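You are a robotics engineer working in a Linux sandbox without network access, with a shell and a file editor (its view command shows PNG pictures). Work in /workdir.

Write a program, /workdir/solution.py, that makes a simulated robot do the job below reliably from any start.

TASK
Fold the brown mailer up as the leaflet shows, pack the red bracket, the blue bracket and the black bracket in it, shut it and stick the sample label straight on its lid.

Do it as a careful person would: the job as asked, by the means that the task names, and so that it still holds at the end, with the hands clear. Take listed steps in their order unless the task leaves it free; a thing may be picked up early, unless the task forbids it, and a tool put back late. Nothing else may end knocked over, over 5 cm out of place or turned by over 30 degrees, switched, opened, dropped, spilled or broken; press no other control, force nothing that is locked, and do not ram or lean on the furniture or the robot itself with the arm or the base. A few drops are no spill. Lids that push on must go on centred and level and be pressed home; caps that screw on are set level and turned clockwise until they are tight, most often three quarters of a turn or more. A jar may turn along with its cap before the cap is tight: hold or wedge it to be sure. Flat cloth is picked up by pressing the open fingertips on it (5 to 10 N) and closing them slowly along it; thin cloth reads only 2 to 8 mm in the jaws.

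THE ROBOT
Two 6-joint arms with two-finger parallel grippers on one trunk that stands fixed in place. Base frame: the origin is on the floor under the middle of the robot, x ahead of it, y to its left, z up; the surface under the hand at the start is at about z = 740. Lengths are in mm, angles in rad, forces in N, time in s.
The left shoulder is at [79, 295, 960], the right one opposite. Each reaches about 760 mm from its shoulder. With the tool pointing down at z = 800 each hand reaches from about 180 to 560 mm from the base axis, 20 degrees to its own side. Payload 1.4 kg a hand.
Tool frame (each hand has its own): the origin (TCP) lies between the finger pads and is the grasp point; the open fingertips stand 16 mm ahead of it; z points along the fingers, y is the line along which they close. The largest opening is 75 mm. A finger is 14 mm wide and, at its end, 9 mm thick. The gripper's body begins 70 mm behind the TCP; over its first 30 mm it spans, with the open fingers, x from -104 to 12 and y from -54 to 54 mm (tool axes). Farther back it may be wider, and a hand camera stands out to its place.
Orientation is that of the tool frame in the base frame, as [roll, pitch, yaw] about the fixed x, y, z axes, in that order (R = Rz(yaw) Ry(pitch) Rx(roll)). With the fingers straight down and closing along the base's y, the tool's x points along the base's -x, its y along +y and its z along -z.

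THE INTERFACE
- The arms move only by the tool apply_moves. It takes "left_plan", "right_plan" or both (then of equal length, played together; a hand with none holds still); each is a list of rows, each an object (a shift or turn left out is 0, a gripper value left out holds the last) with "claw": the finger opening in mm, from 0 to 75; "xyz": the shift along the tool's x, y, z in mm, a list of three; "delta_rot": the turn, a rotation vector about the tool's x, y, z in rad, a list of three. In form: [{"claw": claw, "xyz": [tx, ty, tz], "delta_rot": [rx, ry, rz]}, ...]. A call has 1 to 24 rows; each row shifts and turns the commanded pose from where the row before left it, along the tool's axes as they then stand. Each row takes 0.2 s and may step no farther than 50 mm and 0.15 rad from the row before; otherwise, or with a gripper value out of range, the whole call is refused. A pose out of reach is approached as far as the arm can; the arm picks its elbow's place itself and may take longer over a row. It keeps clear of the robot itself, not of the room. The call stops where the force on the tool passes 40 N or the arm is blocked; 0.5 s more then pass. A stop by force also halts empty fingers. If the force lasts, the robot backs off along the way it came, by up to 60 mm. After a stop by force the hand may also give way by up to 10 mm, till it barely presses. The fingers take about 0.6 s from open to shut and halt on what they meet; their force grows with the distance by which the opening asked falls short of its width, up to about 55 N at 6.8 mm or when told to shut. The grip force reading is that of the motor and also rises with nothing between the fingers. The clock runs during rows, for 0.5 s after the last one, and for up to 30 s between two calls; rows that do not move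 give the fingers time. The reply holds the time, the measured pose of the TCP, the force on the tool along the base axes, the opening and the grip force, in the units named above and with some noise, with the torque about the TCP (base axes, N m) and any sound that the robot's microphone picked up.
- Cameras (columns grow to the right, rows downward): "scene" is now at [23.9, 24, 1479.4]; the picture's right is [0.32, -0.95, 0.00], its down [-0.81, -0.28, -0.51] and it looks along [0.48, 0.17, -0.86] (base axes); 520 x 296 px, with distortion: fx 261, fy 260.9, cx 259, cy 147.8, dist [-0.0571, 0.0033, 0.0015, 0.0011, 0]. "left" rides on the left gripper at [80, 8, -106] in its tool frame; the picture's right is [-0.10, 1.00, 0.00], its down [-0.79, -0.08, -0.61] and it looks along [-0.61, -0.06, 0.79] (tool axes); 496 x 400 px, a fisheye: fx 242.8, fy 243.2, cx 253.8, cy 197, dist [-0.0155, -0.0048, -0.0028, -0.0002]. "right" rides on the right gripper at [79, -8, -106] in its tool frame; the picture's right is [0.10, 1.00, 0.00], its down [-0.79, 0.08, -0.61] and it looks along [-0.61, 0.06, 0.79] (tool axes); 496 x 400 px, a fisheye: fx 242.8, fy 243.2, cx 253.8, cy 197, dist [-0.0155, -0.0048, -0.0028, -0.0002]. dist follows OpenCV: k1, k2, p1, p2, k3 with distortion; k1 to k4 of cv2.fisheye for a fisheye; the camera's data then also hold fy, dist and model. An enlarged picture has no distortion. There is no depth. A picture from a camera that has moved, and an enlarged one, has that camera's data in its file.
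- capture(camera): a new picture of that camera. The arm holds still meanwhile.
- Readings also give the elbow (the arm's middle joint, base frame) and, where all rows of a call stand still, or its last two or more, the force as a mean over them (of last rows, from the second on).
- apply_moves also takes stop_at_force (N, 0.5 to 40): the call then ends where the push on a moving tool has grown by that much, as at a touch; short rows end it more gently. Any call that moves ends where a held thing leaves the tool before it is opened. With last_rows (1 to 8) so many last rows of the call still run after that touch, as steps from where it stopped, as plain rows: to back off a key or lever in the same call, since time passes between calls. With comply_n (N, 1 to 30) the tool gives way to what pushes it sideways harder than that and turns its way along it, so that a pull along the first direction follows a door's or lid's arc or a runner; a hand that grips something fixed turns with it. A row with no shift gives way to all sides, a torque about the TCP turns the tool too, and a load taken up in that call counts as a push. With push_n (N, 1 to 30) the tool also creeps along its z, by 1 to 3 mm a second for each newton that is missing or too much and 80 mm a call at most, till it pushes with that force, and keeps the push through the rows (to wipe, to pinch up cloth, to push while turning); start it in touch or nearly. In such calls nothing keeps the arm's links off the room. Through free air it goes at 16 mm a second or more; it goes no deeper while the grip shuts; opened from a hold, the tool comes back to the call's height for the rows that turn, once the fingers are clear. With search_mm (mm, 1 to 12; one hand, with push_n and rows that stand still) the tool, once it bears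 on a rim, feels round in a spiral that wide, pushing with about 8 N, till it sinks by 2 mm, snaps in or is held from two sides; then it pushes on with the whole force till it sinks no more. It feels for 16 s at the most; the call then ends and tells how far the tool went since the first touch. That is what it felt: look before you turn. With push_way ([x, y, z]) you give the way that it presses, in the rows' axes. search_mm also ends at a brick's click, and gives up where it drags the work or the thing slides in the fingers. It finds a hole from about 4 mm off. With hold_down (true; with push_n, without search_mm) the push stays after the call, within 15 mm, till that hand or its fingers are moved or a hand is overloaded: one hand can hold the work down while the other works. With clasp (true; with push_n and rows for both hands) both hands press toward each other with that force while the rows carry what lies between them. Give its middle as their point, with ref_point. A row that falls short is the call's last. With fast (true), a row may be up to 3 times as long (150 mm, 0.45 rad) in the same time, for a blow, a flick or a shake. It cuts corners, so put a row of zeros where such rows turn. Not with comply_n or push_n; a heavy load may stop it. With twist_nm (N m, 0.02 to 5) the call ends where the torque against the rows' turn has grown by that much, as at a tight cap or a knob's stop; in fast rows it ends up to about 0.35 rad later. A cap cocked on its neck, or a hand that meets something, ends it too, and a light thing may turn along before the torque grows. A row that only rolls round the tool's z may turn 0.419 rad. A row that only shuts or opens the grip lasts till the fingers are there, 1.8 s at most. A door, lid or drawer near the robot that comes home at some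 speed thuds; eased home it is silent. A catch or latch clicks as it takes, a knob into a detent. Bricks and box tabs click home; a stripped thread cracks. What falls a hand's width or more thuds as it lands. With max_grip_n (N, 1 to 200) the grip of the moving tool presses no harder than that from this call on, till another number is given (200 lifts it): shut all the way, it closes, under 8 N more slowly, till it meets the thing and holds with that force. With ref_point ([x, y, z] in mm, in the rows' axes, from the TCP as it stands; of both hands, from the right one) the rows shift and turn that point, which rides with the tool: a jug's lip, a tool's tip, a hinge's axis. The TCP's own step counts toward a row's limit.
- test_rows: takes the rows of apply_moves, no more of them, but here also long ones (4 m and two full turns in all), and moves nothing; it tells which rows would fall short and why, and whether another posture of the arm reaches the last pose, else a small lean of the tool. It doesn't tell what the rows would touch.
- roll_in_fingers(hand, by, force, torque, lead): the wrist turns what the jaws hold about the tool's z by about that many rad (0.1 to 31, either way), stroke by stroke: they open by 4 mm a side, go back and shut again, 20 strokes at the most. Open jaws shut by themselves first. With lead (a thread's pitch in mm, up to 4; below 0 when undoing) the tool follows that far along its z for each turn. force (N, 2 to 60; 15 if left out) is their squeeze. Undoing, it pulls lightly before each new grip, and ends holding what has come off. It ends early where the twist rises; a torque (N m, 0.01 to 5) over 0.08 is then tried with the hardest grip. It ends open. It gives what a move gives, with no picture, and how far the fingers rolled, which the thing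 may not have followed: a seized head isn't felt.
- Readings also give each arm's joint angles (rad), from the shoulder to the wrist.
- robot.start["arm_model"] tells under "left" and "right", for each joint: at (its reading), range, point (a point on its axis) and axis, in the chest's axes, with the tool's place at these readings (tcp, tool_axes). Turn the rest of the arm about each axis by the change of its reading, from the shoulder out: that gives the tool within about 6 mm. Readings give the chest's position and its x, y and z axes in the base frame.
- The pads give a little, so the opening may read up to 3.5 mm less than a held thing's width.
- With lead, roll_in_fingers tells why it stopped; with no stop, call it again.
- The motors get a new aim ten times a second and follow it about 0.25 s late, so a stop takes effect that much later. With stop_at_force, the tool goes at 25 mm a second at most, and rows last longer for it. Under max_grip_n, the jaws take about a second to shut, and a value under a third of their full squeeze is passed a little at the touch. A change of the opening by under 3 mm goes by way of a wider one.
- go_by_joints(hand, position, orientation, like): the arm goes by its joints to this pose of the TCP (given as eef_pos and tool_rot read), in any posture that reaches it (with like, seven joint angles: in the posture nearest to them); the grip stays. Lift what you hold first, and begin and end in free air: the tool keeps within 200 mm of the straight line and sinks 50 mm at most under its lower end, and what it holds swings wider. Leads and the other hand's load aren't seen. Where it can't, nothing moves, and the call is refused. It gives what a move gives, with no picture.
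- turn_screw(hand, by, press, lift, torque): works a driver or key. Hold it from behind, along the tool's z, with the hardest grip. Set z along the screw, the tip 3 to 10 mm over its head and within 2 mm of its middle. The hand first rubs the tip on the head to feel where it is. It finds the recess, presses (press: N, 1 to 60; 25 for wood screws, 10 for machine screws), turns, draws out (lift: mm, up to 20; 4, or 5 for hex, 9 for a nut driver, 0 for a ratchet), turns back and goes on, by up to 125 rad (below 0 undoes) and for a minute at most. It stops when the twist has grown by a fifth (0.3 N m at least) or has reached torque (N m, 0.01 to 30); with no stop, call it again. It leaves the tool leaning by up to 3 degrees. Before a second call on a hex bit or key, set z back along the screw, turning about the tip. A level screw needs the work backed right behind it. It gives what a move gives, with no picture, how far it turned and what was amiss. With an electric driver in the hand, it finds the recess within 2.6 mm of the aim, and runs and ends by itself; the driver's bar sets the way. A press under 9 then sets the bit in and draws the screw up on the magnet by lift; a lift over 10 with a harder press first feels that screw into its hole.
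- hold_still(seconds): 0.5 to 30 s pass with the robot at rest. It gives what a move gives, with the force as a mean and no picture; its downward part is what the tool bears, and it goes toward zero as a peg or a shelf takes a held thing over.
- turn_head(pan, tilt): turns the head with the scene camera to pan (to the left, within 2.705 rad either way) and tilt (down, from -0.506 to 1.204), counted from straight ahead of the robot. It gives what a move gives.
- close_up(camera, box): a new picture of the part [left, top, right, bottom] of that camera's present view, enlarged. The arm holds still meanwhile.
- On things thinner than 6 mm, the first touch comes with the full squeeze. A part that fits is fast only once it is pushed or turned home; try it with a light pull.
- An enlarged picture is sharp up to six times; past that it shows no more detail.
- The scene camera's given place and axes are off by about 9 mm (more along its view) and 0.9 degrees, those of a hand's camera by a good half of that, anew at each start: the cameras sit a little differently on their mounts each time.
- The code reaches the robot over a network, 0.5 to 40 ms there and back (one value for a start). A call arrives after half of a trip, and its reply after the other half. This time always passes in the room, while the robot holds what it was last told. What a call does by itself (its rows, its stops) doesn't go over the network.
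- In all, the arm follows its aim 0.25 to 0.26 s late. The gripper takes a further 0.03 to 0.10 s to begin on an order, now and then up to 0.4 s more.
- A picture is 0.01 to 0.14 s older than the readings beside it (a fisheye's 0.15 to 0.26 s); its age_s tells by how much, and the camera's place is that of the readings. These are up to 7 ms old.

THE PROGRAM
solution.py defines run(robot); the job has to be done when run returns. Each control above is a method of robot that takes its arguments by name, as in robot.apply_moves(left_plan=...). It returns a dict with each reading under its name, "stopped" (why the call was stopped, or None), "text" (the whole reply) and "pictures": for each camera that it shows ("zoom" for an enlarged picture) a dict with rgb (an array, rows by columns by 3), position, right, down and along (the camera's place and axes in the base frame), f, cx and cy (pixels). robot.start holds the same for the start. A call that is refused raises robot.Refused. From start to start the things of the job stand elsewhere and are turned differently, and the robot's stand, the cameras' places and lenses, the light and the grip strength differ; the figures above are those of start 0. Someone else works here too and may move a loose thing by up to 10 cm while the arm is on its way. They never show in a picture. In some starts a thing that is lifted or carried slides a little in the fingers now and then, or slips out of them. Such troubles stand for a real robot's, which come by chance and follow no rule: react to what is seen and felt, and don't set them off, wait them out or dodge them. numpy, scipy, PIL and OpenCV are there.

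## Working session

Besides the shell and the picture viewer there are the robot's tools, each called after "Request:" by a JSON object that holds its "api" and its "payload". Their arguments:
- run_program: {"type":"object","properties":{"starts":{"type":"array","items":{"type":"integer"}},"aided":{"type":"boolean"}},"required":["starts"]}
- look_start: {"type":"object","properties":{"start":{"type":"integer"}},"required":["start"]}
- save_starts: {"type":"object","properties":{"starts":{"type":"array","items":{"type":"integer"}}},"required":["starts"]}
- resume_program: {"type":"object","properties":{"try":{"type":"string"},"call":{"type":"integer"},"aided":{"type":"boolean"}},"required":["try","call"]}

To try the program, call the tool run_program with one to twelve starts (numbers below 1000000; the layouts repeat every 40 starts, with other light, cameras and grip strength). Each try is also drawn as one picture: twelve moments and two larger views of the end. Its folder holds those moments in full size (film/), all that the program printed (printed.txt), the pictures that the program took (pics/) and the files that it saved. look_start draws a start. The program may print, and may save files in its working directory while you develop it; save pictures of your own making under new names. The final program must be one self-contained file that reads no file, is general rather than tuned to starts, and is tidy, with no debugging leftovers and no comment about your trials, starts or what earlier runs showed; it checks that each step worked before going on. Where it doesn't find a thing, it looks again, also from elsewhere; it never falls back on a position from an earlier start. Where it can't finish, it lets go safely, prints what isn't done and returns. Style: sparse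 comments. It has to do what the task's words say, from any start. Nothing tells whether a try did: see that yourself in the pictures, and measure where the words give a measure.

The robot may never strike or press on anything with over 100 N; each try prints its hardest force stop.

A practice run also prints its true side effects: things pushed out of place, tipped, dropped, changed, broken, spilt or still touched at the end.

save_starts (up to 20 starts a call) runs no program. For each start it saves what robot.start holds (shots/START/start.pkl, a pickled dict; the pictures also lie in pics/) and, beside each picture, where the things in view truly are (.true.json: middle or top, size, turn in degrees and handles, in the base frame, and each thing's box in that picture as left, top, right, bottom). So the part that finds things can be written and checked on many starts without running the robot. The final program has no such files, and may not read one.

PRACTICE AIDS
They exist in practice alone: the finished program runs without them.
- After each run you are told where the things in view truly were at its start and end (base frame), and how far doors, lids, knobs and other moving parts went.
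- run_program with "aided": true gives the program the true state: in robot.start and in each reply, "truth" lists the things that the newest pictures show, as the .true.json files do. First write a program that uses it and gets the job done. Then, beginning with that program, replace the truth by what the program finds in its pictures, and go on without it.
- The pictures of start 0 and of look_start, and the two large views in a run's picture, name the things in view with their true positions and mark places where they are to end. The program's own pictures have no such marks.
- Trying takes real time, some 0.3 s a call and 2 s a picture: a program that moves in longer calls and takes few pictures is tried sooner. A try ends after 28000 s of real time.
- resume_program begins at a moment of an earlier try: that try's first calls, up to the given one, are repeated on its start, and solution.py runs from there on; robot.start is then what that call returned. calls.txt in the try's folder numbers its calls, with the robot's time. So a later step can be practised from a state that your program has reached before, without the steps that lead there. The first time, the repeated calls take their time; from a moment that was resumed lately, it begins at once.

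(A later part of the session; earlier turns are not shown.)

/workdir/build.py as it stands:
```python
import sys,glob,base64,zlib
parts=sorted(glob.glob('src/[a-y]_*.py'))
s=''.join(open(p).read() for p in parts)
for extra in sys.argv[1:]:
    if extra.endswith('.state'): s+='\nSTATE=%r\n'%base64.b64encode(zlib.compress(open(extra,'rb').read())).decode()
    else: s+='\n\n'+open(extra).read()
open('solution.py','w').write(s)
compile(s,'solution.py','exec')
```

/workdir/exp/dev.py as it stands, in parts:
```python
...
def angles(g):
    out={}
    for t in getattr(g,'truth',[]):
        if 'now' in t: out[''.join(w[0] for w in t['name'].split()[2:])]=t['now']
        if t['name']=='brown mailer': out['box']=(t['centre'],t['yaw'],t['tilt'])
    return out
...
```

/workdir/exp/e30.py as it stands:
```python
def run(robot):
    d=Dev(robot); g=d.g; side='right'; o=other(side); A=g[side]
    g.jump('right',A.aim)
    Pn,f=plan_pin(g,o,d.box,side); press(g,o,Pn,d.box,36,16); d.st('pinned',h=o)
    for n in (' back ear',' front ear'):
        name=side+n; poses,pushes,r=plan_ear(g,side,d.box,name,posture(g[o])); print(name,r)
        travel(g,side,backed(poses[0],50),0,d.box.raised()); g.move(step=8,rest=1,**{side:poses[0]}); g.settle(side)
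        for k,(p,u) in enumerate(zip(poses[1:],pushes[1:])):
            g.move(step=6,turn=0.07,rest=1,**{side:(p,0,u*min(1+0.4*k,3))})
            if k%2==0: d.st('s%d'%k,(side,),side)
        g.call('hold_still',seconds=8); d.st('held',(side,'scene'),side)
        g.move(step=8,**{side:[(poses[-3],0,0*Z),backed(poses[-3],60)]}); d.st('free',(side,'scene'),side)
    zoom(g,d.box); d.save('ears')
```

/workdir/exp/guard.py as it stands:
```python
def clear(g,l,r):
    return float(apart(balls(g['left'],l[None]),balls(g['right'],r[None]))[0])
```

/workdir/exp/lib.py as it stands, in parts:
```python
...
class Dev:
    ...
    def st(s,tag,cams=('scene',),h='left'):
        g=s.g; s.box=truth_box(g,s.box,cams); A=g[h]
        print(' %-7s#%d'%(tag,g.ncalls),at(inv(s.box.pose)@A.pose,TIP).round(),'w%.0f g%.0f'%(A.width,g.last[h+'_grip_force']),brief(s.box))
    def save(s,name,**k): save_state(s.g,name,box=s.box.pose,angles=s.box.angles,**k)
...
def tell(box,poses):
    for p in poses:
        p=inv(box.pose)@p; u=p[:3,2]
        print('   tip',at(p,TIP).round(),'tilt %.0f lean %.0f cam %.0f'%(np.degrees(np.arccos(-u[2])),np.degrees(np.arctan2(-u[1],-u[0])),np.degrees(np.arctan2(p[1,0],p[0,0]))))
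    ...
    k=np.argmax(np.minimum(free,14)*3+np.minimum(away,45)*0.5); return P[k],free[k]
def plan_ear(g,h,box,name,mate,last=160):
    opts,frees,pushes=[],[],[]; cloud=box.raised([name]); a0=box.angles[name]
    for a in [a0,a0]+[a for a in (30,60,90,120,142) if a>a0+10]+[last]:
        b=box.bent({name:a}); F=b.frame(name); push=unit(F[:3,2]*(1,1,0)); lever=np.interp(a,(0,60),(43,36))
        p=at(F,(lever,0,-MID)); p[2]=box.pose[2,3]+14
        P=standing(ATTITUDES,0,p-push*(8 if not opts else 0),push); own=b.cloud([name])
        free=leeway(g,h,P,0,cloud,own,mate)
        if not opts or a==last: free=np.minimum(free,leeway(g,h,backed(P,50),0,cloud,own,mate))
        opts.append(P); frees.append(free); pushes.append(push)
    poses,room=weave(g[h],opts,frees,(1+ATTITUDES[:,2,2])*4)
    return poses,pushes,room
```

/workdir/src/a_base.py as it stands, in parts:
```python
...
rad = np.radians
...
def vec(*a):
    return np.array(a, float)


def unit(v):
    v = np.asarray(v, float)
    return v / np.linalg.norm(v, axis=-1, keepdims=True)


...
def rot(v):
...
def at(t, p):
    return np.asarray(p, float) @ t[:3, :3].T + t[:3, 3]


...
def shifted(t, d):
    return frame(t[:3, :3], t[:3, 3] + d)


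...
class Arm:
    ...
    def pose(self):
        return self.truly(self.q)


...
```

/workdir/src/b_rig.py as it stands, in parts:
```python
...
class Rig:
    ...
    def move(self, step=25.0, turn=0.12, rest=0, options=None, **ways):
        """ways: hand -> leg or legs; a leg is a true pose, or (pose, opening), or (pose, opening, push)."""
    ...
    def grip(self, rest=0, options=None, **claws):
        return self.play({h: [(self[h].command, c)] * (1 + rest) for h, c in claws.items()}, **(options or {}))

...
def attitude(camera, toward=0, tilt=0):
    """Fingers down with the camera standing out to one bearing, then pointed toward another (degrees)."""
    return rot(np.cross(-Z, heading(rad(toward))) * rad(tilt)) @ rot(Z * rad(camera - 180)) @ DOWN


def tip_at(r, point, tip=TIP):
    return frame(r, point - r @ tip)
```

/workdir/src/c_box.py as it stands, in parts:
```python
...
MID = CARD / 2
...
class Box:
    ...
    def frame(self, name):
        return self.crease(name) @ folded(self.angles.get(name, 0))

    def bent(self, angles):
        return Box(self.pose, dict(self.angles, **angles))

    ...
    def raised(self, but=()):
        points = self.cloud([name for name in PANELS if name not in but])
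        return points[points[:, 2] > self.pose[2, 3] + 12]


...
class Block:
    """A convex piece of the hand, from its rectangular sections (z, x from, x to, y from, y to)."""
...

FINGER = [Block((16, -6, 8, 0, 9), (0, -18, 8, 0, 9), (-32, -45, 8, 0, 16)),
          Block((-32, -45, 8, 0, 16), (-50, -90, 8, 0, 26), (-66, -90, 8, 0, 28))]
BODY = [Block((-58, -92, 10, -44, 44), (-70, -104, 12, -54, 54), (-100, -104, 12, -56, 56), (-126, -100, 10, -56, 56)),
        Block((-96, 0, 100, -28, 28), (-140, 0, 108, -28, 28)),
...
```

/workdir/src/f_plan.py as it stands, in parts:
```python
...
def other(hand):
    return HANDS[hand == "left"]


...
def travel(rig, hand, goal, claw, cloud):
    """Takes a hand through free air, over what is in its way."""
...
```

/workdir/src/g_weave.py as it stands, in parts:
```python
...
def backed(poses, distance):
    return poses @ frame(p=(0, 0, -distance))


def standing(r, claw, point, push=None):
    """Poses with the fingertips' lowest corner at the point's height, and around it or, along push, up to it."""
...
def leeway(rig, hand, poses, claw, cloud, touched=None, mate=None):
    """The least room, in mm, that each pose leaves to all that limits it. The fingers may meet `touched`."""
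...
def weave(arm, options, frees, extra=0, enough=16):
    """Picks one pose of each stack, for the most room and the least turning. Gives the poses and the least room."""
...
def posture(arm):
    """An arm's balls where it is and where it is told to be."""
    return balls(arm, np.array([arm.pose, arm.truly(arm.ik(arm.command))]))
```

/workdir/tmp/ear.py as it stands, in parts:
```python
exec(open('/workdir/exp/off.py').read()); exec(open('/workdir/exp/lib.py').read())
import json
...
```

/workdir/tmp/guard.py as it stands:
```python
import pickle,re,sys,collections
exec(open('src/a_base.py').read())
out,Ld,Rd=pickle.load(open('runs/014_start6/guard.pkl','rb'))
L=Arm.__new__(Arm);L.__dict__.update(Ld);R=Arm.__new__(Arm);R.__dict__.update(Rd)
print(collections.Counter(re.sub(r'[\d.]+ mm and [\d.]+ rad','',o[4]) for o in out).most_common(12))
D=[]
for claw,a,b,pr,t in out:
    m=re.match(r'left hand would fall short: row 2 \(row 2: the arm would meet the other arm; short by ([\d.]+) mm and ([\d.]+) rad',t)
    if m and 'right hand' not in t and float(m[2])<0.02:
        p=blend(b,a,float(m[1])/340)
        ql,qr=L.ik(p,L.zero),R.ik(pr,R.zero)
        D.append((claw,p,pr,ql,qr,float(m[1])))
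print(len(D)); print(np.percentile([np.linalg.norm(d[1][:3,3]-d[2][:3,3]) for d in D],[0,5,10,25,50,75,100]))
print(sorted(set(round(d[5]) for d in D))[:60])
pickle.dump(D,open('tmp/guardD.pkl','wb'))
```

```bash
cd /workdir; python3 - <<'E'
s=open('/workdir/src/c_box.py').read()
a=s.index('FINGER = ['); b=s.index('BODY = [')
s=s[:a]+'''FINGER = [Block((16, -6, 8, 0, 9), (0, -22, 8, 0, 10), (-32, -56, 8, 0, 17)),
          Block((-32, -56, 8, 0, 17), (-50, -90, 8, 0, 26), (-66, -90, 8, 0, 28))]
'''+s[b:]
open('/workdir/src/c_box.py','w').write(s)
s=open('/workdir/exp/lib.py').read()
a=s.index('def plan_ear(')
s=s[:a]+'''def plan_ear(g,h,box,name,mate,last=150):
    opts,frees,pushes=[],[],[]; rest=box.raised([name]); a0=box.angles[name]
    for a in [a0,a0]+[a for a in (30,60,90,115,135) if a>a0+10]+[last]:
        b=box.bent({name:a}); F=b.frame(name); push=unit(F[:3,2]*(1,1,0)); lever=np.interp(a,(0,60),(43,39))
        p=at(F,(lever,0,-MID)); p[2]=box.pose[2,3]+np.interp(a,(100,135),(12,6))
        P=standing(ATTITUDES,0,p-push*(8 if not opts else 0),push); own=b.cloud([name]); high=own[:,2]>p[2]+30
        cloud=np.r_[rest,own[high]+push*4]
        free=leeway(g,h,P,0,cloud,own,mate)
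        if not opts or a==last: free=np.minimum(free,leeway(g,h,backed(P,50),0,cloud,own,mate))
        opts.append(P); frees.append(free); pushes.append(push)
    poses,room=weave(g[h],opts,frees,(1+ATTITUDES[:,2,2])*4)
    return poses,pushes,room
'''
open('/workdir/exp/lib.py','w').write(s)
s=open('/workdir/exp/e30.py').read()
s=s.replace("print(name,r)","print(name,r); tell(d.box,poses[1::2])").replace("u*min(1+0.4*k,3)","u*min(0.5+0.3*k,2)")
open('/workdir/exp/e30.py','w').write(s)
E
python3 build.py exp/dev.py runs/058_start6/walls.state exp/guard.py exp/lib.py exp/e30.py
```

```text
(no output)
```

Request:
{"api": "resume_program", "payload": {"try": "058_start6", "call": 261, "aided": true}}

```text
start 6: the program ran to its end; ended at 384 s after 43 calls; force stops 0; side effects: sample box is still touched; sample box left side is still touched; picture: runs/063_start6/film.png
truly, at the start (base frame, mm): brown mailer middle [451.0, 53.0, 741.0], turned -86.0 degrees; red bracket middle [473.0, -246.0, 758.0], turned -1.0 degrees; brown mailer inside top [455.0, 53.0, 743.0], turned -86.0 degrees; blue bracket middle [364.0, -201.0, 758.0], turned 106.0 degrees; black bracket middle [401.0, -269.0, 758.0], turned -48.0 degrees; sample label middle [614.0, -165.0, 815.0], turned -74.0 degrees; brown mailer front wall middle [367.0, 46.0, 741.0], turned to 0.0 degrees (shut 90.0, open 0.0); brown mailer right front ear middle [376.0, -68.0, 741.0], turned to -0.0 degrees (shut 90.0, open 0.0); brown mailer right inner wall middle [466.0, -134.0, 741.0], turned to 0.0 degrees (shut 90.0, open 0.0); brown mailer left front ear middle [359.0, 161.0, 741.0], turned to -0.0 degrees (shut 90.0, open 0.0); pallet bracket middle [420.0, -373.0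, 762.0], turned -93.0 degrees; brown mailer right wall top middle [463.0, -102.0, 741.0], turned to 0.0 degrees (shut 90.0, open 0.0); brown mailer right outer wall middle [461.0, -70.0, 741.0], turned to -0.0 degrees (shut 90.0, open 0.0); pallet bracket middle [420.0, -427.0, 762.0], turned -90.0 degrees; brown mailer left outer wall middle [442.0, 175.0, 741.0], turned to -0.0 degrees (shut 90.0, open 0.0); pallet bracket middle [520.0, -373.0, 762.0], turned -88.0 degrees
truly, at the end (base frame, mm): brown mailer middle [437.0, 174.0, 741.0], turned -110.0 degrees; red bracket middle [473.0, -246.0, 758.0], turned -1.0 degrees; brown mailer inside top [441.0, 172.0, 743.0], turned -110.0 degrees; blue bracket middle [364.0, -201.0, 758.0], turned 106.0 degrees; black bracket middle [401.0, -269.0, 758.0], turned -48.0 degrees; sample label middle [614.0, -165.0, 815.0], turned -74.0 degrees; brown mailer left outer wall middle [479.0, 289.0, 741.0], turned to 0.0 degrees (shut 90.0, open 0.0); brown mailer right front ear middle [371.0, 103.0, 774.0], turned to 93.2 degrees (shut 90.0, open 0.0); brown mailer left front ear middle [417.0, 303.0, 768.0], turned to -0.8 degrees (shut 90.0, open 0.0); brown mailer right outer wall middle [396.0, 58.0, 742.0], turned to -0.0 degrees (shut 90.0, open 0.0); brown mailer left back ear middle [537.0, 260.0, 768.0], turned to -0.6 degrees (shut 90.0, open 0.0); brown mailer left wall top middle [490.0, 319.0, 742.0], turned to 0.9 degrees (shut 90.0, open 0.0); brown mailer right wall top middle [385.0, 28.0, 742.0], turned to 0.9 degrees (shut 90.0, open 0.0); brown mailer front wall middle [378.0, 195.0, 769.0], turned to 77.0 degrees (shut 90.0, open 0.0); brown mailer right back ear middle [443.0, 69.0, 775.0], turned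 to 75.1 degrees (shut 90.0, open 0.0); brown mailer right inner wall middle [374.0, -2.0, 742.0], turned to 0.7 degrees (shut 90.0, open 0.0)
truly, parts that move: brown mailer front wall turns from 90 (shut) to 0 (open) degrees: 0 at the start, 0 to 83.3 on the way, 77 at the end; brown mailer right front ear turns from 90 (shut) to 0 (open) degrees: -0 at the start, -0.9 to 156.9 on the way, 93.2 at the end; brown mailer right inner wall turns from 90 (shut) to 0 (open) degrees: 0 at the start, -0.1 to 0.7 on the way, 0.7 at the end; brown mailer left front ear turns from 90 (shut) to 0 (open) degrees: -0 at the start, -0.9 to -0 on the way, -0.8 at the end; brown mailer right wall top turns from 90 (shut) to 0 (open) degrees: 0 at the start, 0 to 1 on the way, 0.9 at the end; brown mailer right outer wall turns from 90 (shut) to 0 (open) degrees: -0 at the start, -4.1 to 0.8 on the way, -0 at the end; brown mailer left outer wall turns from 90 (shut) to 0 (open) degrees: -0 at the start, -0 to 2.4 on the way, 0 at the end; brown mailer left lid wing turns from 90 (shut) to 0 (open) degrees: 1.3 at the start, 1.3 to 1.3 on the way, 1.3 at the end
 pinned #265 [-67.  -9.   4.] w36 g0 (430 172 -115 t0) front=81 back=76 rbe=-2
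right back ear 6.866889953613281
   tip [133.  77.  18.] tilt 33 lean -5 cam -132
   tip [120.  35.  17.] tilt 33 lean -25 cam -119
   tip [82. 24. 17.] tilt 43 lean -65 cam -110
   tip [61. 35. 14.] tilt 43 lean -65 cam -127
 s0     #269 [134.  74.  16.] w0 g41 (430 172 -115 t0) front=81 back=76
 s2     #272 [118.  38.  20.] w0 g41 (430 172 -115 t0) front=81 back=76 rbe=45
 s4     #275 [104.  36.  16.] w0 g42 (433 173 -113 t2) front=81 back=76 lo=2 ro=-3 rbe=85
 s6     #278 [83. 36. 12.] w0 g42 (439 175 -110 t0) front=81 back=74 rbe=127
 held   #281 [83. 36. 12.] w0 g42 (439 175 -110 t0) front=81 back=74 rbe=128
 free   #284 [104. -29.  59.] w0 g41 (439 175 -110 t0) front=81 back=74 rbe=75
right front ear 3.9517478942871094
   tip [133. -72.  18.] tilt 43 lean -30 cam -123
   tip [117. -31.  18.] tilt 43 lean -30 cam -123
   tip [ 84. -20.  17.] tilt 43 lean -30 cam -110
   tip [ 62. -32.  13.] tilt 43 lean -30 cam -110
 s0     #288 [134. -68.  18.] w0 g42 (439 175 -110 t0) front=81 back=74 rfe=3 rbe=75
 s2     #291 [116. -32.  21.] w0 g42 (439 175 -110 t0) front=82 back=74 rfe=57 rbe=75
 s4     #294 [ 81. -26.  21.] w0 g41 (439 175 -110 t0) front=83 back=74 rfe=120 rbe=75
 s6     #297 [ 58. -39.  15.] w0 g42 (439 175 -110 t0) front=77 back=74 rfe=157 rbe=75
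 held   #300 [ 57. -40.  16.] w0 g41 (439 175 -110 t0) front=77 back=74 rfe=157 rbe=75
 free   #303 [118. -39.  61.] w0 g42 (439 175 -110 t0) front=77 back=74 rfe=93 rbe=75
STATE ears call 304
```

```bash
cd /workdir; cat >> exp/lib.py <<'E'
def jaws(box,s,x1,z1,claw,lean,y=-15,front=25):
    "pose with the leading finger's inner tip edge (its lowest end) at x1,z1"
    R=rot(Y*s*rad(lean))@rot(X*rad(front))@attitude(-90); d=np.sign(R[0,1])*-s
    return box.pose@tip_at(R,vec(s*x1,y,z1),vec(8,d*claw/2,16))
E
cat > exp/e31.py <<'E'
def run(robot):
    d=Dev(robot); g=d.g; side='right'; s=SIDES[side]; A=g[side]; d.st('start',h=side); box=d.box; inward=-s*box.pose[:3,0]
    way=[(232,0,0,3,0),(222,0,0,3,3),(219,18,0,3,3.5),(211,40,0,5,3),(195,58,0,12,2.5),(165,70,0,22,2),(125,80,0,25,2),(85,85,50,25,2),(58,74,70,25,2),(55,60,50,25,0),(55,42,43,15,0),(62,25,34,5,0),(74,20,22,0,0)]
    P=[jaws(box,s,x,z,c,l,y=-5 if x>200 else -15) for x,z,c,l,f in way]
    cloud=box.raised(); print([int(leeway(g,side,p[None],w[2],cloud,None,posture(g[other(side)]))[0]) for p,w in zip(P,way)])
    travel(g,side,shifted(P[0],Z*20),0,cloud); g.move(step=4,rest=1,**{side:(P[0],0,-2*Z)})
    for k,(p,w) in enumerate(zip(P[1:],way[1:])):
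        g.move(step=5,turn=0.07,rest=1,**{side:(p,w[2],inward*w[4]-Z*(2 if k==0 else 0 if w[0]>60 and k<7 else 3))}); d.st('%d,%d'%w[:2],(side,),side)
        if k==7: d.save('over')
    g.grip(rest=2,**{side:0}); d.st('clamp',(side,'scene'),side)
    g.grip(rest=2,**{side:30}); d.st('open',(side,'scene'),side)
E
python3 build.py exp/dev.py runs/063_start6/ears.state exp/guard.py exp/lib.py exp/e31.py
```

```text
(no output)
```

Request:
{"api": "resume_program", "payload": {"try": "063_start6", "call": 304, "aided": true}}

```text
start 6: the program ran to its end; ended at 411 s after 33 calls; force stops 0; side effects: sample box is still touched; sample box left side is still touched; picture: runs/064_start6/film.png
truly, at the start (base frame, mm): brown mailer middle [451.0, 53.0, 741.0], turned -86.0 degrees; red bracket middle [473.0, -246.0, 758.0], turned -1.0 degrees; brown mailer inside top [455.0, 53.0, 743.0], turned -86.0 degrees; blue bracket middle [364.0, -201.0, 758.0], turned 106.0 degrees; black bracket middle [401.0, -269.0, 758.0], turned -48.0 degrees; sample label middle [614.0, -165.0, 815.0], turned -74.0 degrees; brown mailer front wall middle [367.0, 46.0, 741.0], turned to 0.0 degrees (shut 90.0, open 0.0); brown mailer right front ear middle [376.0, -68.0, 741.0], turned to -0.0 degrees (shut 90.0, open 0.0); brown mailer right inner wall middle [466.0, -134.0, 741.0], turned to 0.0 degrees (shut 90.0, open 0.0); brown mailer left front ear middle [359.0, 161.0, 741.0], turned to -0.0 degrees (shut 90.0, open 0.0); pallet bracket middle [420.0, -373.0, 762.0], turned -93.0 degrees; brown mailer right wall top middle [463.0, -102.0, 741.0], turned to 0.0 degrees (shut 90.0, open 0.0); brown mailer right outer wall middle [461.0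, -70.0, 741.0], turned to -0.0 degrees (shut 90.0, open 0.0); pallet bracket middle [420.0, -427.0, 762.0], turned -90.0 degrees; brown mailer left outer wall middle [442.0, 175.0, 741.0], turned to -0.0 degrees (shut 90.0, open 0.0); pallet bracket middle [520.0, -373.0, 762.0], turned -88.0 degrees
truly, at the end (base frame, mm): brown mailer middle [437.0, 174.0, 741.0], turned -110.0 degrees; red bracket middle [473.0, -246.0, 758.0], turned -1.0 degrees; brown mailer inside top [441.0, 172.0, 743.0], turned -110.0 degrees; blue bracket middle [364.0, -201.0, 758.0], turned 106.0 degrees; black bracket middle [401.0, -269.0, 758.0], turned -48.0 degrees; sample label middle [614.0, -165.0, 815.0], turned -74.0 degrees; brown mailer right front ear middle [370.0, 103.0, 774.0], turned to 90.7 degrees (shut 90.0, open 0.0); brown mailer right outer wall middle [395.0, 59.0, 742.0], turned to 0.0 degrees (shut 90.0, open 0.0); brown mailer left outer wall middle [479.0, 289.0, 741.0], turned to 0.0 degrees (shut 90.0, open 0.0); brown mailer right back ear middle [443.0, 69.0, 775.0], turned to 75.5 degrees (shut 90.0, open 0.0); brown mailer left front ear middle [417.0, 303.0, 768.0], turned to -0.8 degrees (shut 90.0, open 0.0); brown mailer right wall top middle [384.0, 28.0, 742.0], turned to 15.5 degrees (shut 90.0, open 0.0); brown mailer left back ear middle [537.0, 260.0, 768.0], turned to -0.6 degrees (shut 90.0, open 0.0); brown mailer left wall top middle [490.0, 319.0, 742.0], turned to 0.9 degrees (shut 90.0, open 0.0); brown mailer front wall middle [378.0, 195.0, 769.0], turned to 76.3 degrees (shut 90.0, open 0.0); brown mailer right inner wall middle [374.0, -1.0, 750.0], turned to -1.6 degrees (shut 90.0, open 0.0)
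truly, parts that move: brown mailer front wall turns from 90 (shut) to 0 (open) degrees: 0 at the start, 0 to 83.9 on the way, 76.3 at the end; brown mailer right front ear turns from 90 (shut) to 0 (open) degrees: -0 at the start, -0.9 to 157.3 on the way, 90.7 at the end; brown mailer right inner wall turns from 90 (shut) to 0 (open) degrees: 0 at the start, -1.6 to 14.2 on the way, -1.6 at the end; brown mailer left front ear turns from 90 (shut) to 0 (open) degrees: -0 at the start, -0.9 to -0 on the way, -0.8 at the end; brown mailer right wall top turns from 90 (shut) to 0 (open) degrees: 0 at the start, 0 to 17.9 on the way, 15.5 at the end; brown mailer right outer wall turns from 90 (shut) to 0 (open) degrees: -0 at the start, -4.1 to 15.7 on the way, 0 at the end; brown mailer left outer wall turns from 90 (shut) to 0 (open) degrees: -0 at the start, -0 to 2.4 on the way, 0 at the end; brown mailer left lid wing turns from 90 (shut) to 0 (open) degrees: 1.3 at the start, 1.3 to 1.3 on the way, 1.3 at the end
 start  #305 [118. -39.  61.] w0 g42 (439 175 -110 t0) front=77 back=74 rfe=94 rbe=76
[42, 42, 45, 55, 66, 49, 28, 21, 22, 11, 8, 7, 7]
 222,0  #309 [221.  -0.   3.] w0 g41 (439 175 -110 t0) front=77 back=74 rfe=94 rbe=76
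 219,18 #311 [218.  -0.  20.] w0 g42 (439 175 -110 t0) front=77 back=74 ro=5 rt=4 ri=3 rfe=94 rbe=76
 211,40 #313 [211.  -1.  43.] w0 g42 (439 175 -110 t0) front=77 back=74 ro=11 rt=9 ri=9 rfe=94 rbe=76
 195,58 #315 [198.  -2.  63.] w0 g41 (439 175 -110 t0) front=77 back=74 ro=16 rt=18 ri=14 rfe=94 rbe=76
 165,70 #317 [152.  -9.  83.] w0 g42 (439 175 -110 t0) front=77 back=74 rt=16 ri=-2 rfe=94 rbe=76
 125,80 #319 [112. -10.  93.] w0 g41 (439 175 -110 t0) front=77 back=74 rt=16 ri=-2 rfe=94 rbe=75
 85,85  #321 [ 94. -10.  87.] w50 g0 (439 175 -110 t0) front=77 back=74 rt=16 ri=-2 rfe=94 rbe=75
 58,74  #323 [ 90. -14.  55.] w70 g0 (439 175 -110 t0) front=77 back=74 rt=16 ri=-2 rfe=94 rbe=75
STATE over call 323
 55,60  #325 [ 91. -15.  35.] w50 g0 (439 175 -110 t0) front=77 back=74 rt=16 ri=-2 rfe=94 rbe=75
 55,42  #327 [ 88. -14.  26.] w44 g0 (439 175 -110 t0) front=77 back=74 rt=16 ri=-2 rfe=94 rbe=75
 62,25  #329 [ 88. -13.  15.] w34 g0 (439 175 -110 t0) front=77 back=74 rt=16 ri=-2 rfe=94 rbe=75
 74,20  #331 [ 92. -13.  12.] w22 g0 (439 175 -110 t0) front=77 back=74 rt=16 ri=-2 rfe=94 rbe=75
 clamp  #334 [ 90. -14.  13.] w2 g54 (439 175 -110 t0) front=76 back=74 rt=16 ri=-2 rfe=91 rbe=87
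 open   #337 [ 90. -13.  13.] w30 g0 (439 175 -110 t0) front=76 back=74 rt=16 ri=-2 rfe=91 rbe=76
```

```bash
cd /workdir; python3 - <<'E'
s=open('/workdir/exp/e31.py').read()
a=s.index("    way=["); b=s.index("    P=[")
s=s[:a]+"    way=[(232,0,0,3,0),(222,0,0,3,3),(219,18,0,3,3.5),(211,38,0,5,3),(192,40,0,16,2.5),(162,44,0,25,2),(132,58,0,25,2),(105,74,20,25,2),(82,80,50,25,2),(58,74,70,25,2),(55,60,50,25,0),(55,42,43,15,0),(62,25,34,5,0),(74,20,22,0,0)]\n"+s[b:]
s=s.replace("w[0]>60 and k<7","k<8").replace("if k==7","if k==8").replace("; d.st('%d,%d'%w[:2],(side,),side)","\n        if k>1: d.st('%d,%d'%w[:2],(side,),side)")
open('/workdir/exp/e31.py','w').write(s)
E
python3 build.py exp/dev.py runs/063_start6/ears.state exp/guard.py exp/lib.py exp/e31.py
```

```text
(no output)
```

Request:
{"api": "resume_program", "payload": {"try": "063_start6", "call": 304, "aided": true}}

```text
start 6: the program ran to its end; ended at 412 s after 33 calls; force stops 0; side effects: sample box is still touched; sample box right front ear is still touched; sample box right back ear is still touched; sample box right inner is still touched; sample box left side is still touched; picture: runs/065_start6/film.png
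truly, at the start (base frame, mm): brown mailer middle [451.0, 53.0, 741.0], turned -86.0 degrees; red bracket middle [473.0, -246.0, 758.0], turned -1.0 degrees; brown mailer inside top [455.0, 53.0, 743.0], turned -86.0 degrees; blue bracket middle [364.0, -201.0, 758.0], turned 106.0 degrees; black bracket middle [401.0, -269.0, 758.0], turned -48.0 degrees; sample label middle [614.0, -165.0, 815.0], turned -74.0 degrees; brown mailer front wall middle [367.0, 46.0, 741.0], turned to 0.0 degrees (shut 90.0, open 0.0); brown mailer right front ear middle [376.0, -68.0, 741.0], turned to -0.0 degrees (shut 90.0, open 0.0); brown mailer right inner wall middle [466.0, -134.0, 741.0], turned to 0.0 degrees (shut 90.0, open 0.0); brown mailer left front ear middle [359.0, 161.0, 741.0], turned to -0.0 degrees (shut 90.0, open 0.0); pallet bracket middle [420.0, -373.0, 762.0], turned -93.0 degrees; brown mailer right wall top middle [463.0, -102.0, 741.0], turned to 0.0 degrees (shut 90.0, open 0.0); brown mailer right outer wall middle [461.0, -70.0, 741.0], turned to -0.0 degrees (shut 90.0, open 0.0); pallet bracket middle [420.0, -427.0, 762.0], turned -90.0 degrees; brown mailer left outer wall middle [442.0, 175.0, 741.0], turned to -0.0 degrees (shut 90.0, open 0.0); pallet bracket middle [520.0, -373.0, 762.0], turned -88.0 degrees
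truly, at the end (base frame, mm): brown mailer middle [439.0, 181.0, 741.0], turned -110.0 degrees; red bracket middle [473.0, -246.0, 758.0], turned -1.0 degrees; brown mailer inside top [443.0, 180.0, 743.0], turned -110.0 degrees; blue bracket middle [364.0, -201.0, 758.0], turned 106.0 degrees; black bracket middle [401.0, -269.0, 758.0], turned -48.0 degrees; sample label middle [614.0, -165.0, 815.0], turned -74.0 degrees; brown mailer right front ear middle [377.0, 123.0, 771.0], turned to 124.5 degrees (shut 90.0, open 0.0); brown mailer right back ear middle [444.0, 77.0, 774.0], turned to 75.9 degrees (shut 90.0, open 0.0); brown mailer right inner wall middle [395.0, 58.0, 753.0], turned to 146.8 degrees (shut 90.0, open 0.0); brown mailer right outer wall middle [398.0, 66.0, 742.0], turned to 0.4 degrees (shut 90.0, open 0.0); brown mailer left outer wall middle [481.0, 296.0, 742.0], turned to 0.0 degrees (shut 90.0, open 0.0); brown mailer left front ear middle [422.0, 309.0, 769.0], turned to -0.8 degrees (shut 90.0, open 0.0); brown mailer right wall top middle [387.0, 35.0, 743.0], turned to 13.4 degrees (shut 90.0, open 0.0); brown mailer left back ear middle [538.0, 267.0, 768.0], turned to -0.6 degrees (shut 90.0, open 0.0); brown mailer front wall middle [383.0, 201.0, 770.0], turned to 83.0 degrees (shut 90.0, open 0.0); brown mailer left wall top middle [492.0, 326.0, 742.0], turned to 0.8 degrees (shut 90.0, open 0.0)
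truly, parts that move: brown mailer front wall turns from 90 (shut) to 0 (open) degrees: 0 at the start, 0 to 85.5 on the way, 83 at the end; brown mailer right front ear turns from 90 (shut) to 0 (open) degrees: -0 at the start, -0 to 124.5 on the way, 124.5 at the end; brown mailer right inner wall turns from 90 (shut) to 0 (open) degrees: 0 at the start, 0 to 147.8 on the way, 146.8 at the end; brown mailer left front ear turns from 90 (shut) to 0 (open) degrees: -0 at the start, -0.8 to -0 on the way, -0.8 at the end; brown mailer right wall top turns from 90 (shut) to 0 (open) degrees: 0 at the start, 0 to 21.5 on the way, 13.4 at the end; brown mailer right outer wall turns from 90 (shut) to 0 (open) degrees: -0 at the start, -0.1 to 58.1 on the way, 0.4 at the end; brown mailer left outer wall turns from 90 (shut) to 0 (open) degrees: -0 at the start, -0 to 0.2 on the way, 0 at the end; brown mailer left back ear turns from 90 (shut) to 0 (open) degrees: -0.6 at the start, -0.6 to -0.6 on the way, -0.6 at the end
 start  #305 [118. -39.  61.] w0 g42 (439 175 -110 t0) front=77 back=74 rfe=94 rbe=76
[42, 42, 45, 54, 64, 46, 28, 19, 15, 22, 11, 8, 7, 7]
 211,38 #311 [212.  -2.  41.] w0 g41 (439 175 -110 t0) front=77 back=74 ro=10 rt=9 ri=8 rfe=94 rbe=76
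 192,40 #313 [210.  -3.  39.] w0 g41 (439 175 -110 t0) front=77 back=74 ro=7 rt=12 ri=11 rfe=94 rbe=76
 162,44 #315 [210.  -4.  30.] w0 g42 (439 175 -110 t0) front=77 back=74 rt=14 ri=15 rfe=94 rbe=76
 132,58 #317 [205.  -4.  35.] w0 g41 (439 175 -110 t0) front=77 back=74 rt=16 ri=18 rfe=94 rbe=76
 105,74 #319 [125.  -5.  75.] w19 g0 (442 182 -110 t0) front=77 back=74 ro=38 rt=22 ri=75 rfe=93 rbe=75
 82,80  #321 [106.  -6.  80.] w50 g0 (442 182 -110 t0) front=77 back=74 ro=58 rt=18 ri=69 rfe=93 rbe=77
 58,74  #323 [113.  -7.  52.] w71 g0 (442 182 -110 t0) front=77 back=74 ro=17 rt=20 ri=89 rfe=93 rbe=76
STATE over call 323
 55,60  #325 [120.  -6.  31.] w50 g1 (441 182 -110 t0) front=77 back=74 ro=4 rt=21 ri=112 rfe=93 rbe=76
 55,42  #327 [120.  -7.  28.] w43 g1 (441 182 -110 t0) front=77 back=74 ro=7 rt=20 ri=119 rfe=96 rbe=77
 62,25  #329 [101.  -7.  24.] w34 g0 (441 182 -110 t0) front=83 back=74 ro=11 rt=17 ri=145 rfe=119 rbe=81
 74,20  #331 [98. -5. 24.] w22 g1 (441 182 -110 t0) front=86 back=74 ro=14 rt=17 ri=146 rfe=119 rbe=82
 clamp  #334 [94. -4. 25.] w0 g40 (441 182 -110 t0) front=84 back=74 ro=15 rt=16 ri=148 rfe=108 rbe=84
 open   #337 [87. -1. 26.] w30 g0 (441 182 -110 t0) front=83 back=74 rt=13 ri=147 rfe=124 rbe=76
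```

```bash
cd /workdir
cat >> exp/lib.py <<'E'
def jaws2(box,s,x,z,claw,lean,y=-15,front=25):
    "pose with the trailing finger's inner tip edge (its lowest end) at x,z"
    R=rot(X*rad(front))@rot(Y*s*rad(lean))@attitude(-90); d=np.sign(R[0,1])*s
    return box.pose@tip_at(R,vec(s*x,y,z),vec(8,d*claw/2,16))
E
cat > exp/e31.py <<'E'
def run(robot):
    d=Dev(robot); g=d.g; side='right'; s=SIDES[side]; A=g[side]; d.st('start',h=side); box=d.box; inward=-s*box.pose[:3,0]
    way=[(232,0,0,3,25,0,2),(222,0,0,3,25,3,2),(219,18,0,3,25,3.5,0),(213,34,0,8,22,3,0),(209,36,0,30,18,1.5,0),(195,28,0,46,15,1,0),(165,26,0,48,15,1.5,0),(138,30,0,48,15,2,0),(118,38,0,48,15,3,0),(101,41,0,48,15,4,0),
         (98,42,25,48,15,4,0),(97,42,45,48,15,4,1),(97,42,45,25,22,3,4),(97,36,42,8,25,2,4),(97,25,30,0,25,0,3),(97,20,18,0,25,0,2)]
    P=[jaws2(box,s,x,z,c,l,-5 if x>200 else -15,fr) for x,z,c,l,fr,f,fz in way]
    cloud=box.raised(); print([int(leeway(g,side,p[None],w[2],cloud,None,posture(g[other(side)]))[0]) for p,w in zip(P,way)])
    travel(g,side,shifted(P[0],Z*20),0,cloud)
    for k,(p,w) in enumerate(zip(P,way)):
        g.move(step=5,turn=0.07,rest=1,**{side:(p,w[2],inward*w[5]-Z*w[6])})
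        if k>2: d.st('%d,%d'%w[:2],(side,),side); print('      err',(A.pose[:3,3]-p[:3,3])@box.pose[:3,:3])
        if k==9: d.save('up')
    g.grip(rest=2,**{side:0}); d.st('clamp',(side,'scene'),side); d.save('clamp')
    g.grip(rest=2,**{side:30}); d.st('open',(side,'scene'),side)
E
python3 build.py exp/dev.py runs/063_start6/ears.state exp/guard.py exp/lib.py exp/e31.py
```

```text
(no output)
```

Request:
{"api": "resume_program", "payload": {"try": "063_start6", "call": 304, "aided": true}}

```text
start 6: the program ran to its end; ended at 417 s after 37 calls; force stops 1, the hardest at 46 N; side effects: none; picture: runs/066_start6/film.png
truly, at the start (base frame, mm): brown mailer middle [451.0, 53.0, 741.0], turned -86.0 degrees; red bracket middle [473.0, -246.0, 758.0], turned -1.0 degrees; brown mailer inside top [455.0, 53.0, 743.0], turned -86.0 degrees; blue bracket middle [364.0, -201.0, 758.0], turned 106.0 degrees; black bracket middle [401.0, -269.0, 758.0], turned -48.0 degrees; sample label middle [614.0, -165.0, 815.0], turned -74.0 degrees; brown mailer front wall middle [367.0, 46.0, 741.0], turned to 0.0 degrees (shut 90.0, open 0.0); brown mailer right front ear middle [376.0, -68.0, 741.0], turned to -0.0 degrees (shut 90.0, open 0.0); brown mailer right inner wall middle [466.0, -134.0, 741.0], turned to 0.0 degrees (shut 90.0, open 0.0); brown mailer left front ear middle [359.0, 161.0, 741.0], turned to -0.0 degrees (shut 90.0, open 0.0); pallet bracket middle [420.0, -373.0, 762.0], turned -93.0 degrees; brown mailer right wall top middle [463.0, -102.0, 741.0], turned to 0.0 degrees (shut 90.0, open 0.0); brown mailer right outer wall middle [461.0, -70.0, 741.0], turned to -0.0 degrees (shut 90.0, open 0.0); pallet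 bracket middle [420.0, -427.0, 762.0], turned -90.0 degrees; brown mailer left outer wall middle [442.0, 175.0, 741.0], turned to -0.0 degrees (shut 90.0, open 0.0); pallet bracket middle [520.0, -373.0, 762.0], turned -88.0 degrees
truly, at the end (base frame, mm): brown mailer middle [431.0, 183.0, 741.0], turned -107.0 degrees; red bracket middle [473.0, -246.0, 758.0], turned -1.0 degrees; brown mailer inside top [435.0, 182.0, 743.0], turned -107.0 degrees; blue bracket middle [364.0, -201.0, 758.0], turned 106.0 degrees; black bracket middle [401.0, -269.0, 758.0], turned -48.0 degrees; sample label middle [614.0, -165.0, 815.0], turned -74.0 degrees; brown mailer right front ear middle [367.0, 107.0, 774.0], turned to 85.9 degrees (shut 90.0, open 0.0); brown mailer right outer wall middle [396.0, 66.0, 742.0], turned to 0.5 degrees (shut 90.0, open 0.0); brown mailer right back ear middle [443.0, 79.0, 775.0], turned to 75.5 degrees (shut 90.0, open 0.0); brown mailer left outer wall middle [466.0, 301.0, 742.0], turned to 0.2 degrees (shut 90.0, open 0.0); brown mailer right wall top middle [386.0, 35.0, 742.0], turned to 0.7 degrees (shut 90.0, open 0.0); brown mailer left back ear middle [526.0, 274.0, 768.0], turned to -0.6 degrees (shut 90.0, open 0.0); brown mailer left front ear middle [404.0, 311.0, 768.0], turned to -0.8 degrees (shut 90.0, open 0.0); brown mailer back wall middle [493.0, 165.0, 769.0], turned to 72.8 degrees (shut 90.0, open 0.0); brown mailer left wall top middle [476.0, 332.0, 742.0], turned to 0.6 degrees (shut 90.0, open 0.0); brown mailer front wall middle [371.0, 202.0, 769.0], turned to 76.6 degrees (shut 90.0, open 0.0)
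truly, parts that move: brown mailer front wall turns from 90 (shut) to 0 (open) degrees: 0 at the start, 0 to 77.1 on the way, 76.6 at the end; brown mailer right front ear turns from 90 (shut) to 0 (open) degrees: -0 at the start, -0 to 93.5 on the way, 85.9 at the end; brown mailer right inner wall turns from 90 (shut) to 0 (open) degrees: 0 at the start, 0 to 7.4 on the way, 0.7 at the end; brown mailer left front ear turns from 90 (shut) to 0 (open) degrees: -0 at the start, -0.8 to -0 on the way, -0.8 at the end; brown mailer right wall top turns from 90 (shut) to 0 (open) degrees: 0 at the start, 0 to 8.1 on the way, 0.7 at the end; brown mailer right outer wall turns from 90 (shut) to 0 (open) degrees: -0 at the start, -0 to 9.8 on the way, 0.5 at the end; brown mailer left outer wall turns from 90 (shut) to 0 (open) degrees: -0 at the start, -0 to 0.2 on the way, 0.2 at the end; brown mailer left back ear turns from 90 (shut) to 0 (open) degrees: -0.6 at the start, -0.6 to -0.6 on the way, -0.6 at the end
 start  #305 [118. -39.  61.] w0 g42 (439 175 -110 t0) front=77 back=74 rfe=94 rbe=76
[42, 41, 43, 51, 34, 12, 25, 29, 20, 7, 7, 9, 7, 9, 8, 8]
 213,34 #311 [213.  -2.  37.] w0 g41 (439 175 -110 t0) front=77 back=74 ro=9 rt=8 ri=7 rfe=94 rbe=76
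      err [ 0.27 -3.1   0.16]
 209,36 #313 [213.  -0.  36.] w0 g41 (439 175 -110 t0) front=77 back=74 ro=10 rt=8 ri=7 rfe=94 rbe=76
      err [ 4.08 -1.74 -2.4 ]
 195,28 #315 [215.  -2.  16.] w0 g42 (439 175 -110 t0) front=77 back=74 rt=8 ri=7 rfe=94 rbe=76
      err [ 18.79   5.81 -13.26]
  [316] stopped in row 7 (right hand): the force on the tool passed its limit at 46 N (the readings are from after the stop); the commanded pose is now the measured one ['stopped in row 7 (right hand): the force on the tool passed its limit at 46 N (the readings are from after the stop); the commanded pose is now the measured one']
 165,26 #317 [236.   4.  12.] w0 g0 (447 198 -111 t0) front=77 back=74 rfe=94 rbe=76
      err [ 45.51   7.52 -14.4 ]
 138,30 #319 [154.  -7.  37.] w0 g0 (447 198 -111 t0) front=77 back=74 rfe=93 rbe=75
      err [-8.35 -1.84  5.16]
 118,38 #321 [132.  -7.  49.] w0 g0 (447 198 -111 t0) front=77 back=74 rfe=93 rbe=75
      err [-9.78 -0.94  8.6 ]
 101,41 #323 [109.  -6.  59.] w0 g0 (447 198 -111 t0) front=77 back=74 rfe=93 rbe=75
      err [-16.19  -0.24  15.64]
STATE up call 323
 98,42  #325 [98. -9. 68.] w25 g0 (447 198 -111 t0) front=77 back=74 rfe=93 rbe=75
      err [-15.23  -0.69  14.12]
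 97,42  #327 [ 95. -12.  69.] w45 g0 (447 198 -111 t0) front=77 back=74 rfe=93 rbe=75
      err [-11.35  -1.44   8.38]
 97,42  #329 [100. -19.  40.] w45 g0 (447 198 -111 t0) front=77 back=74 rfe=93 rbe=75
      err [ -1.37  -8.44 -12.98]
 97,36  #331 [100. -16.  24.] w43 g0 (447 198 -111 t0) front=77 back=74 rfe=91 rbe=75
      err [ -0.63  -7.53 -17.  ]
 97,25  #333 [113. -13.  12.] w30 g0 (447 197 -111 t0) front=77 back=74 rfe=73 rbe=75
      err [  7.    -5.91 -15.54]
 97,20  #335 [113. -12.  10.] w18 g0 (443 193 -110 t0) front=77 back=74 rfe=63 rbe=74
      err [  6.69  -4.75 -13.19]
 clamp  #338 [94. -8. 11.] w2 g54 (433 184 -107 t0) front=77 back=73 rfe=86 rbe=83
STATE clamp call 338
 open   #341 [95. -8. 11.] w30 g0 (433 184 -107 t0) front=77 back=73 rfe=86 rbe=76
```

```bash
cd /workdir; cat > exp/e31.py <<'E'
def run(robot):
    d=Dev(robot); g=d.g; side='right'; s=SIDES[side]; A=g[side]; box=d.box; inward=-s*box.pose[:3,0]
    way=[(232,0,0,3,25,0,2),(222,0,0,3,25,3,2),(220,16,0,3,25,3.5,0),(215,31,0,3,25,3,0),(208,46,0,3,25,2.5,0),(199,59,0,3,25,2,0),(188,70,0,3,25,1.5,0),(176,79,0,3,25,1.5,0),
         (215,85,0,15,20,0,0),(250,50,0,40,15,0,0),(240,12,0,46,15,0,0),(195,12,0,46,15,0,0),(165,20,0,48,15,1,0),(138,28,0,48,15,2,0),(118,37,0,48,15,3,0),(101,41,0,48,15,3,0),
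         (98,42,25,48,15,3,0),(97,42,45,48,15,3,1),(97,42,45,25,22,3,3),(97,36,42,8,25,2,3),(97,25,30,0,25,0,3),(97,20,18,0,25,0,2)]
    P=[jaws2(box,s,x,z,c,l,-5 if x>170 else -15,fr) for x,z,c,l,fr,f,fz in way]
    cloud=box.raised()
    travel(g,side,shifted(P[0],Z*20),0,cloud)
    for k,(p,w) in enumerate(zip(P,way)):
        if g.move(step=5,turn=0.07,rest=12 if k==7 else 1,**{side:(p,w[2],inward*w[5]-Z*w[6])}): return
        if k in(5,7,10) or k>11: d.st('%d,%d'%w[:2],(side,),side); print('      err',((A.pose[:3,3]-p[:3,3])@box.pose[:3,:3]).round())
        if k==15: d.save('up')
    g.grip(rest=2,**{side:0}); d.st('clamp',(side,'scene'),side); d.save('clamp')
    g.grip(rest=2,**{side:30}); d.st('open',(side,'scene'),side)
E
python3 build.py exp/dev.py runs/063_start6/ears.state exp/guard.py exp/lib.py exp/e31.py
```

```text
(no output)
```

Request:
{"api": "resume_program", "payload": {"try": "063_start6", "call": 304, "aided": true}}

```text
start 6: the program ran to its end; ended at 413 s after 17 calls; force stops 1, the hardest at 40 N; side effects: none; picture: runs/067_start6/film.png
truly, at the start (base frame, mm): brown mailer middle [451.0, 53.0, 741.0], turned -86.0 degrees; red bracket middle [473.0, -246.0, 758.0], turned -1.0 degrees; brown mailer inside top [455.0, 53.0, 743.0], turned -86.0 degrees; blue bracket middle [364.0, -201.0, 758.0], turned 106.0 degrees; black bracket middle [401.0, -269.0, 758.0], turned -48.0 degrees; sample label middle [614.0, -165.0, 815.0], turned -74.0 degrees; brown mailer front wall middle [367.0, 46.0, 741.0], turned to 0.0 degrees (shut 90.0, open 0.0); brown mailer right front ear middle [376.0, -68.0, 741.0], turned to -0.0 degrees (shut 90.0, open 0.0); brown mailer right inner wall middle [466.0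, -134.0, 741.0], turned to 0.0 degrees (shut 90.0, open 0.0); brown mailer left front ear middle [359.0, 161.0, 741.0], turned to -0.0 degrees (shut 90.0, open 0.0); pallet bracket middle [420.0, -373.0, 762.0], turned -93.0 degrees; brown mailer right wall top middle [463.0, -102.0, 741.0], turned to 0.0 degrees (shut 90.0, open 0.0); brown mailer right outer wall middle [461.0, -70.0, 741.0], turned to -0.0 degrees (shut 90.0, open 0.0); pallet bracket middle [420.0, -427.0, 762.0], turned -90.0 degrees; brown mailer left outer wall middle [442.0, 175.0, 741.0], turned to -0.0 degrees (shut 90.0, open 0.0); pallet bracket middle [520.0, -373.0, 762.0], turned -88.0 degrees
truly, at the end (base frame, mm): brown mailer middle [440.0, 180.0, 742.0], turned -110.0 degrees; red bracket middle [473.0, -246.0, 758.0], turned -1.0 degrees; brown mailer inside top [444.0, 179.0, 743.0], turned -110.0 degrees; blue bracket middle [364.0, -201.0, 758.0], turned 106.0 degrees; black bracket middle [401.0, -269.0, 758.0], turned -48.0 degrees; sample label middle [614.0, -165.0, 815.0], turned -74.0 degrees; brown mailer right inner wall middle [376.0, 6.0, 753.0], turned to -1.6 degrees (shut 90.0, open 0.0); brown mailer left outer wall middle [483.0, 295.0, 742.0], turned to -0.0 degrees (shut 90.0, open 0.0); brown mailer left front ear middle [421.0, 310.0, 768.0], turned to -0.8 degrees (shut 90.0, open 0.0); brown mailer right wall top middle [387.0, 35.0, 750.0], turned to -1.6 degrees (shut 90.0, open 0.0); brown mailer front wall middle [381.0, 202.0, 769.0], turned to 76.8 degrees (shut 90.0, open 0.0); brown mailer left back ear middle [540.0, 265.0, 768.0], turned to -0.6 degrees (shut 90.0, open 0.0); brown mailer back wall middle [501.0, 158.0, 770.0], turned to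 74.4 degrees (shut 90.0, open 0.0); brown mailer left wall top middle [494.0, 325.0, 742.0], turned to 0.9 degrees (shut 90.0, open 0.0); brown mailer right outer wall middle [398.0, 65.0, 746.0], turned to 8.4 degrees (shut 90.0, open 0.0); brown mailer left inner wall middle [505.0, 355.0, 742.0], turned to 0.9 degrees (shut 90.0, open 0.0)
truly, parts that move: brown mailer front wall turns from 90 (shut) to 0 (open) degrees: 0 at the start, 0 to 76.8 on the way, 76.8 at the end; brown mailer right front ear turns from 90 (shut) to 0 (open) degrees: -0 at the start, -0 to 93.5 on the way, 93.5 at the end; brown mailer right inner wall turns from 90 (shut) to 0 (open) degrees: 0 at the start, -1.7 to 13.9 on the way, -1.6 at the end; brown mailer left front ear turns from 90 (shut) to 0 (open) degrees: -0 at the start, -0.8 to -0 on the way, -0.8 at the end; brown mailer right wall top turns from 90 (shut) to 0 (open) degrees: 0 at the start, -2.1 to 14.9 on the way, -1.6 at the end; brown mailer right outer wall turns from 90 (shut) to 0 (open) degrees: -0 at the start, -0 to 29.2 on the way, 8.4 at the end; brown mailer left outer wall turns from 90 (shut) to 0 (open) degrees: -0 at the start, -0 to -0 on the way, -0 at the end; brown mailer left back ear turns from 90 (shut) to 0 (open) degrees: -0.6 at the start, -0.6 to -0.6 on the way, -0.6 at the end
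 199,59 #312 [202.   0.  62.] w0 g42 (439 175 -110 t0) front=77 back=74 ro=18 rt=12 ri=11 rfe=93 rbe=75
      err [ 3. -1.  0.]
 176,79 #315 [184.   1.  84.] w0 g41 (439 175 -110 t0) front=77 back=74 ro=29 rt=15 ri=14 rfe=93 rbe=75
      err [ 8. -1.  2.]
 240,12 #319 [240.  -0.  15.] w0 g42 (439 175 -110 t0) front=77 back=74 ro=8 rfe=93 rbe=75
      err [-0. -2.  1.]
  [321] stopped in row 5 (right hand): the force on the tool passed its limit at 40 N (the readings are from after the stop); the commanded pose is now the measured one ['stopped in row 5 (right hand): the force on the tool passed its limit at 40 N (the readings are from after the stop); the commanded pose is now the measured one']
```

```bash
cd /workdir; python3 - <<'E'
s=open('/workdir/exp/e31.py').read()
s=s.replace("(215,85,0,15,20,0,0),(250,50,0,40,15,0,0),(240,12,0,46,15,0,0),(195,12,0,46,15,0,0),(165,20,0,48,15,1,0),(138,28,0,48,15,2,0),","(168,82,0,5,25,1.5,0),(166,72,0,10,22,2,1),(166,58,0,18,20,2,1),(162,44,0,30,17,2,1),(150,34,0,42,15,2,0),(135,32,0,48,15,2,0),")
s=s.replace("rest=12 if k==7 else 1","rest=1").replace("k in(5,7,10) or k>11","k>7")
open('/workdir/exp/e31.py','w').write(s)
E
python3 build.py exp/dev.py runs/063_start6/ears.state exp/guard.py exp/lib.py exp/e31.py
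```

```text
(no output)
```

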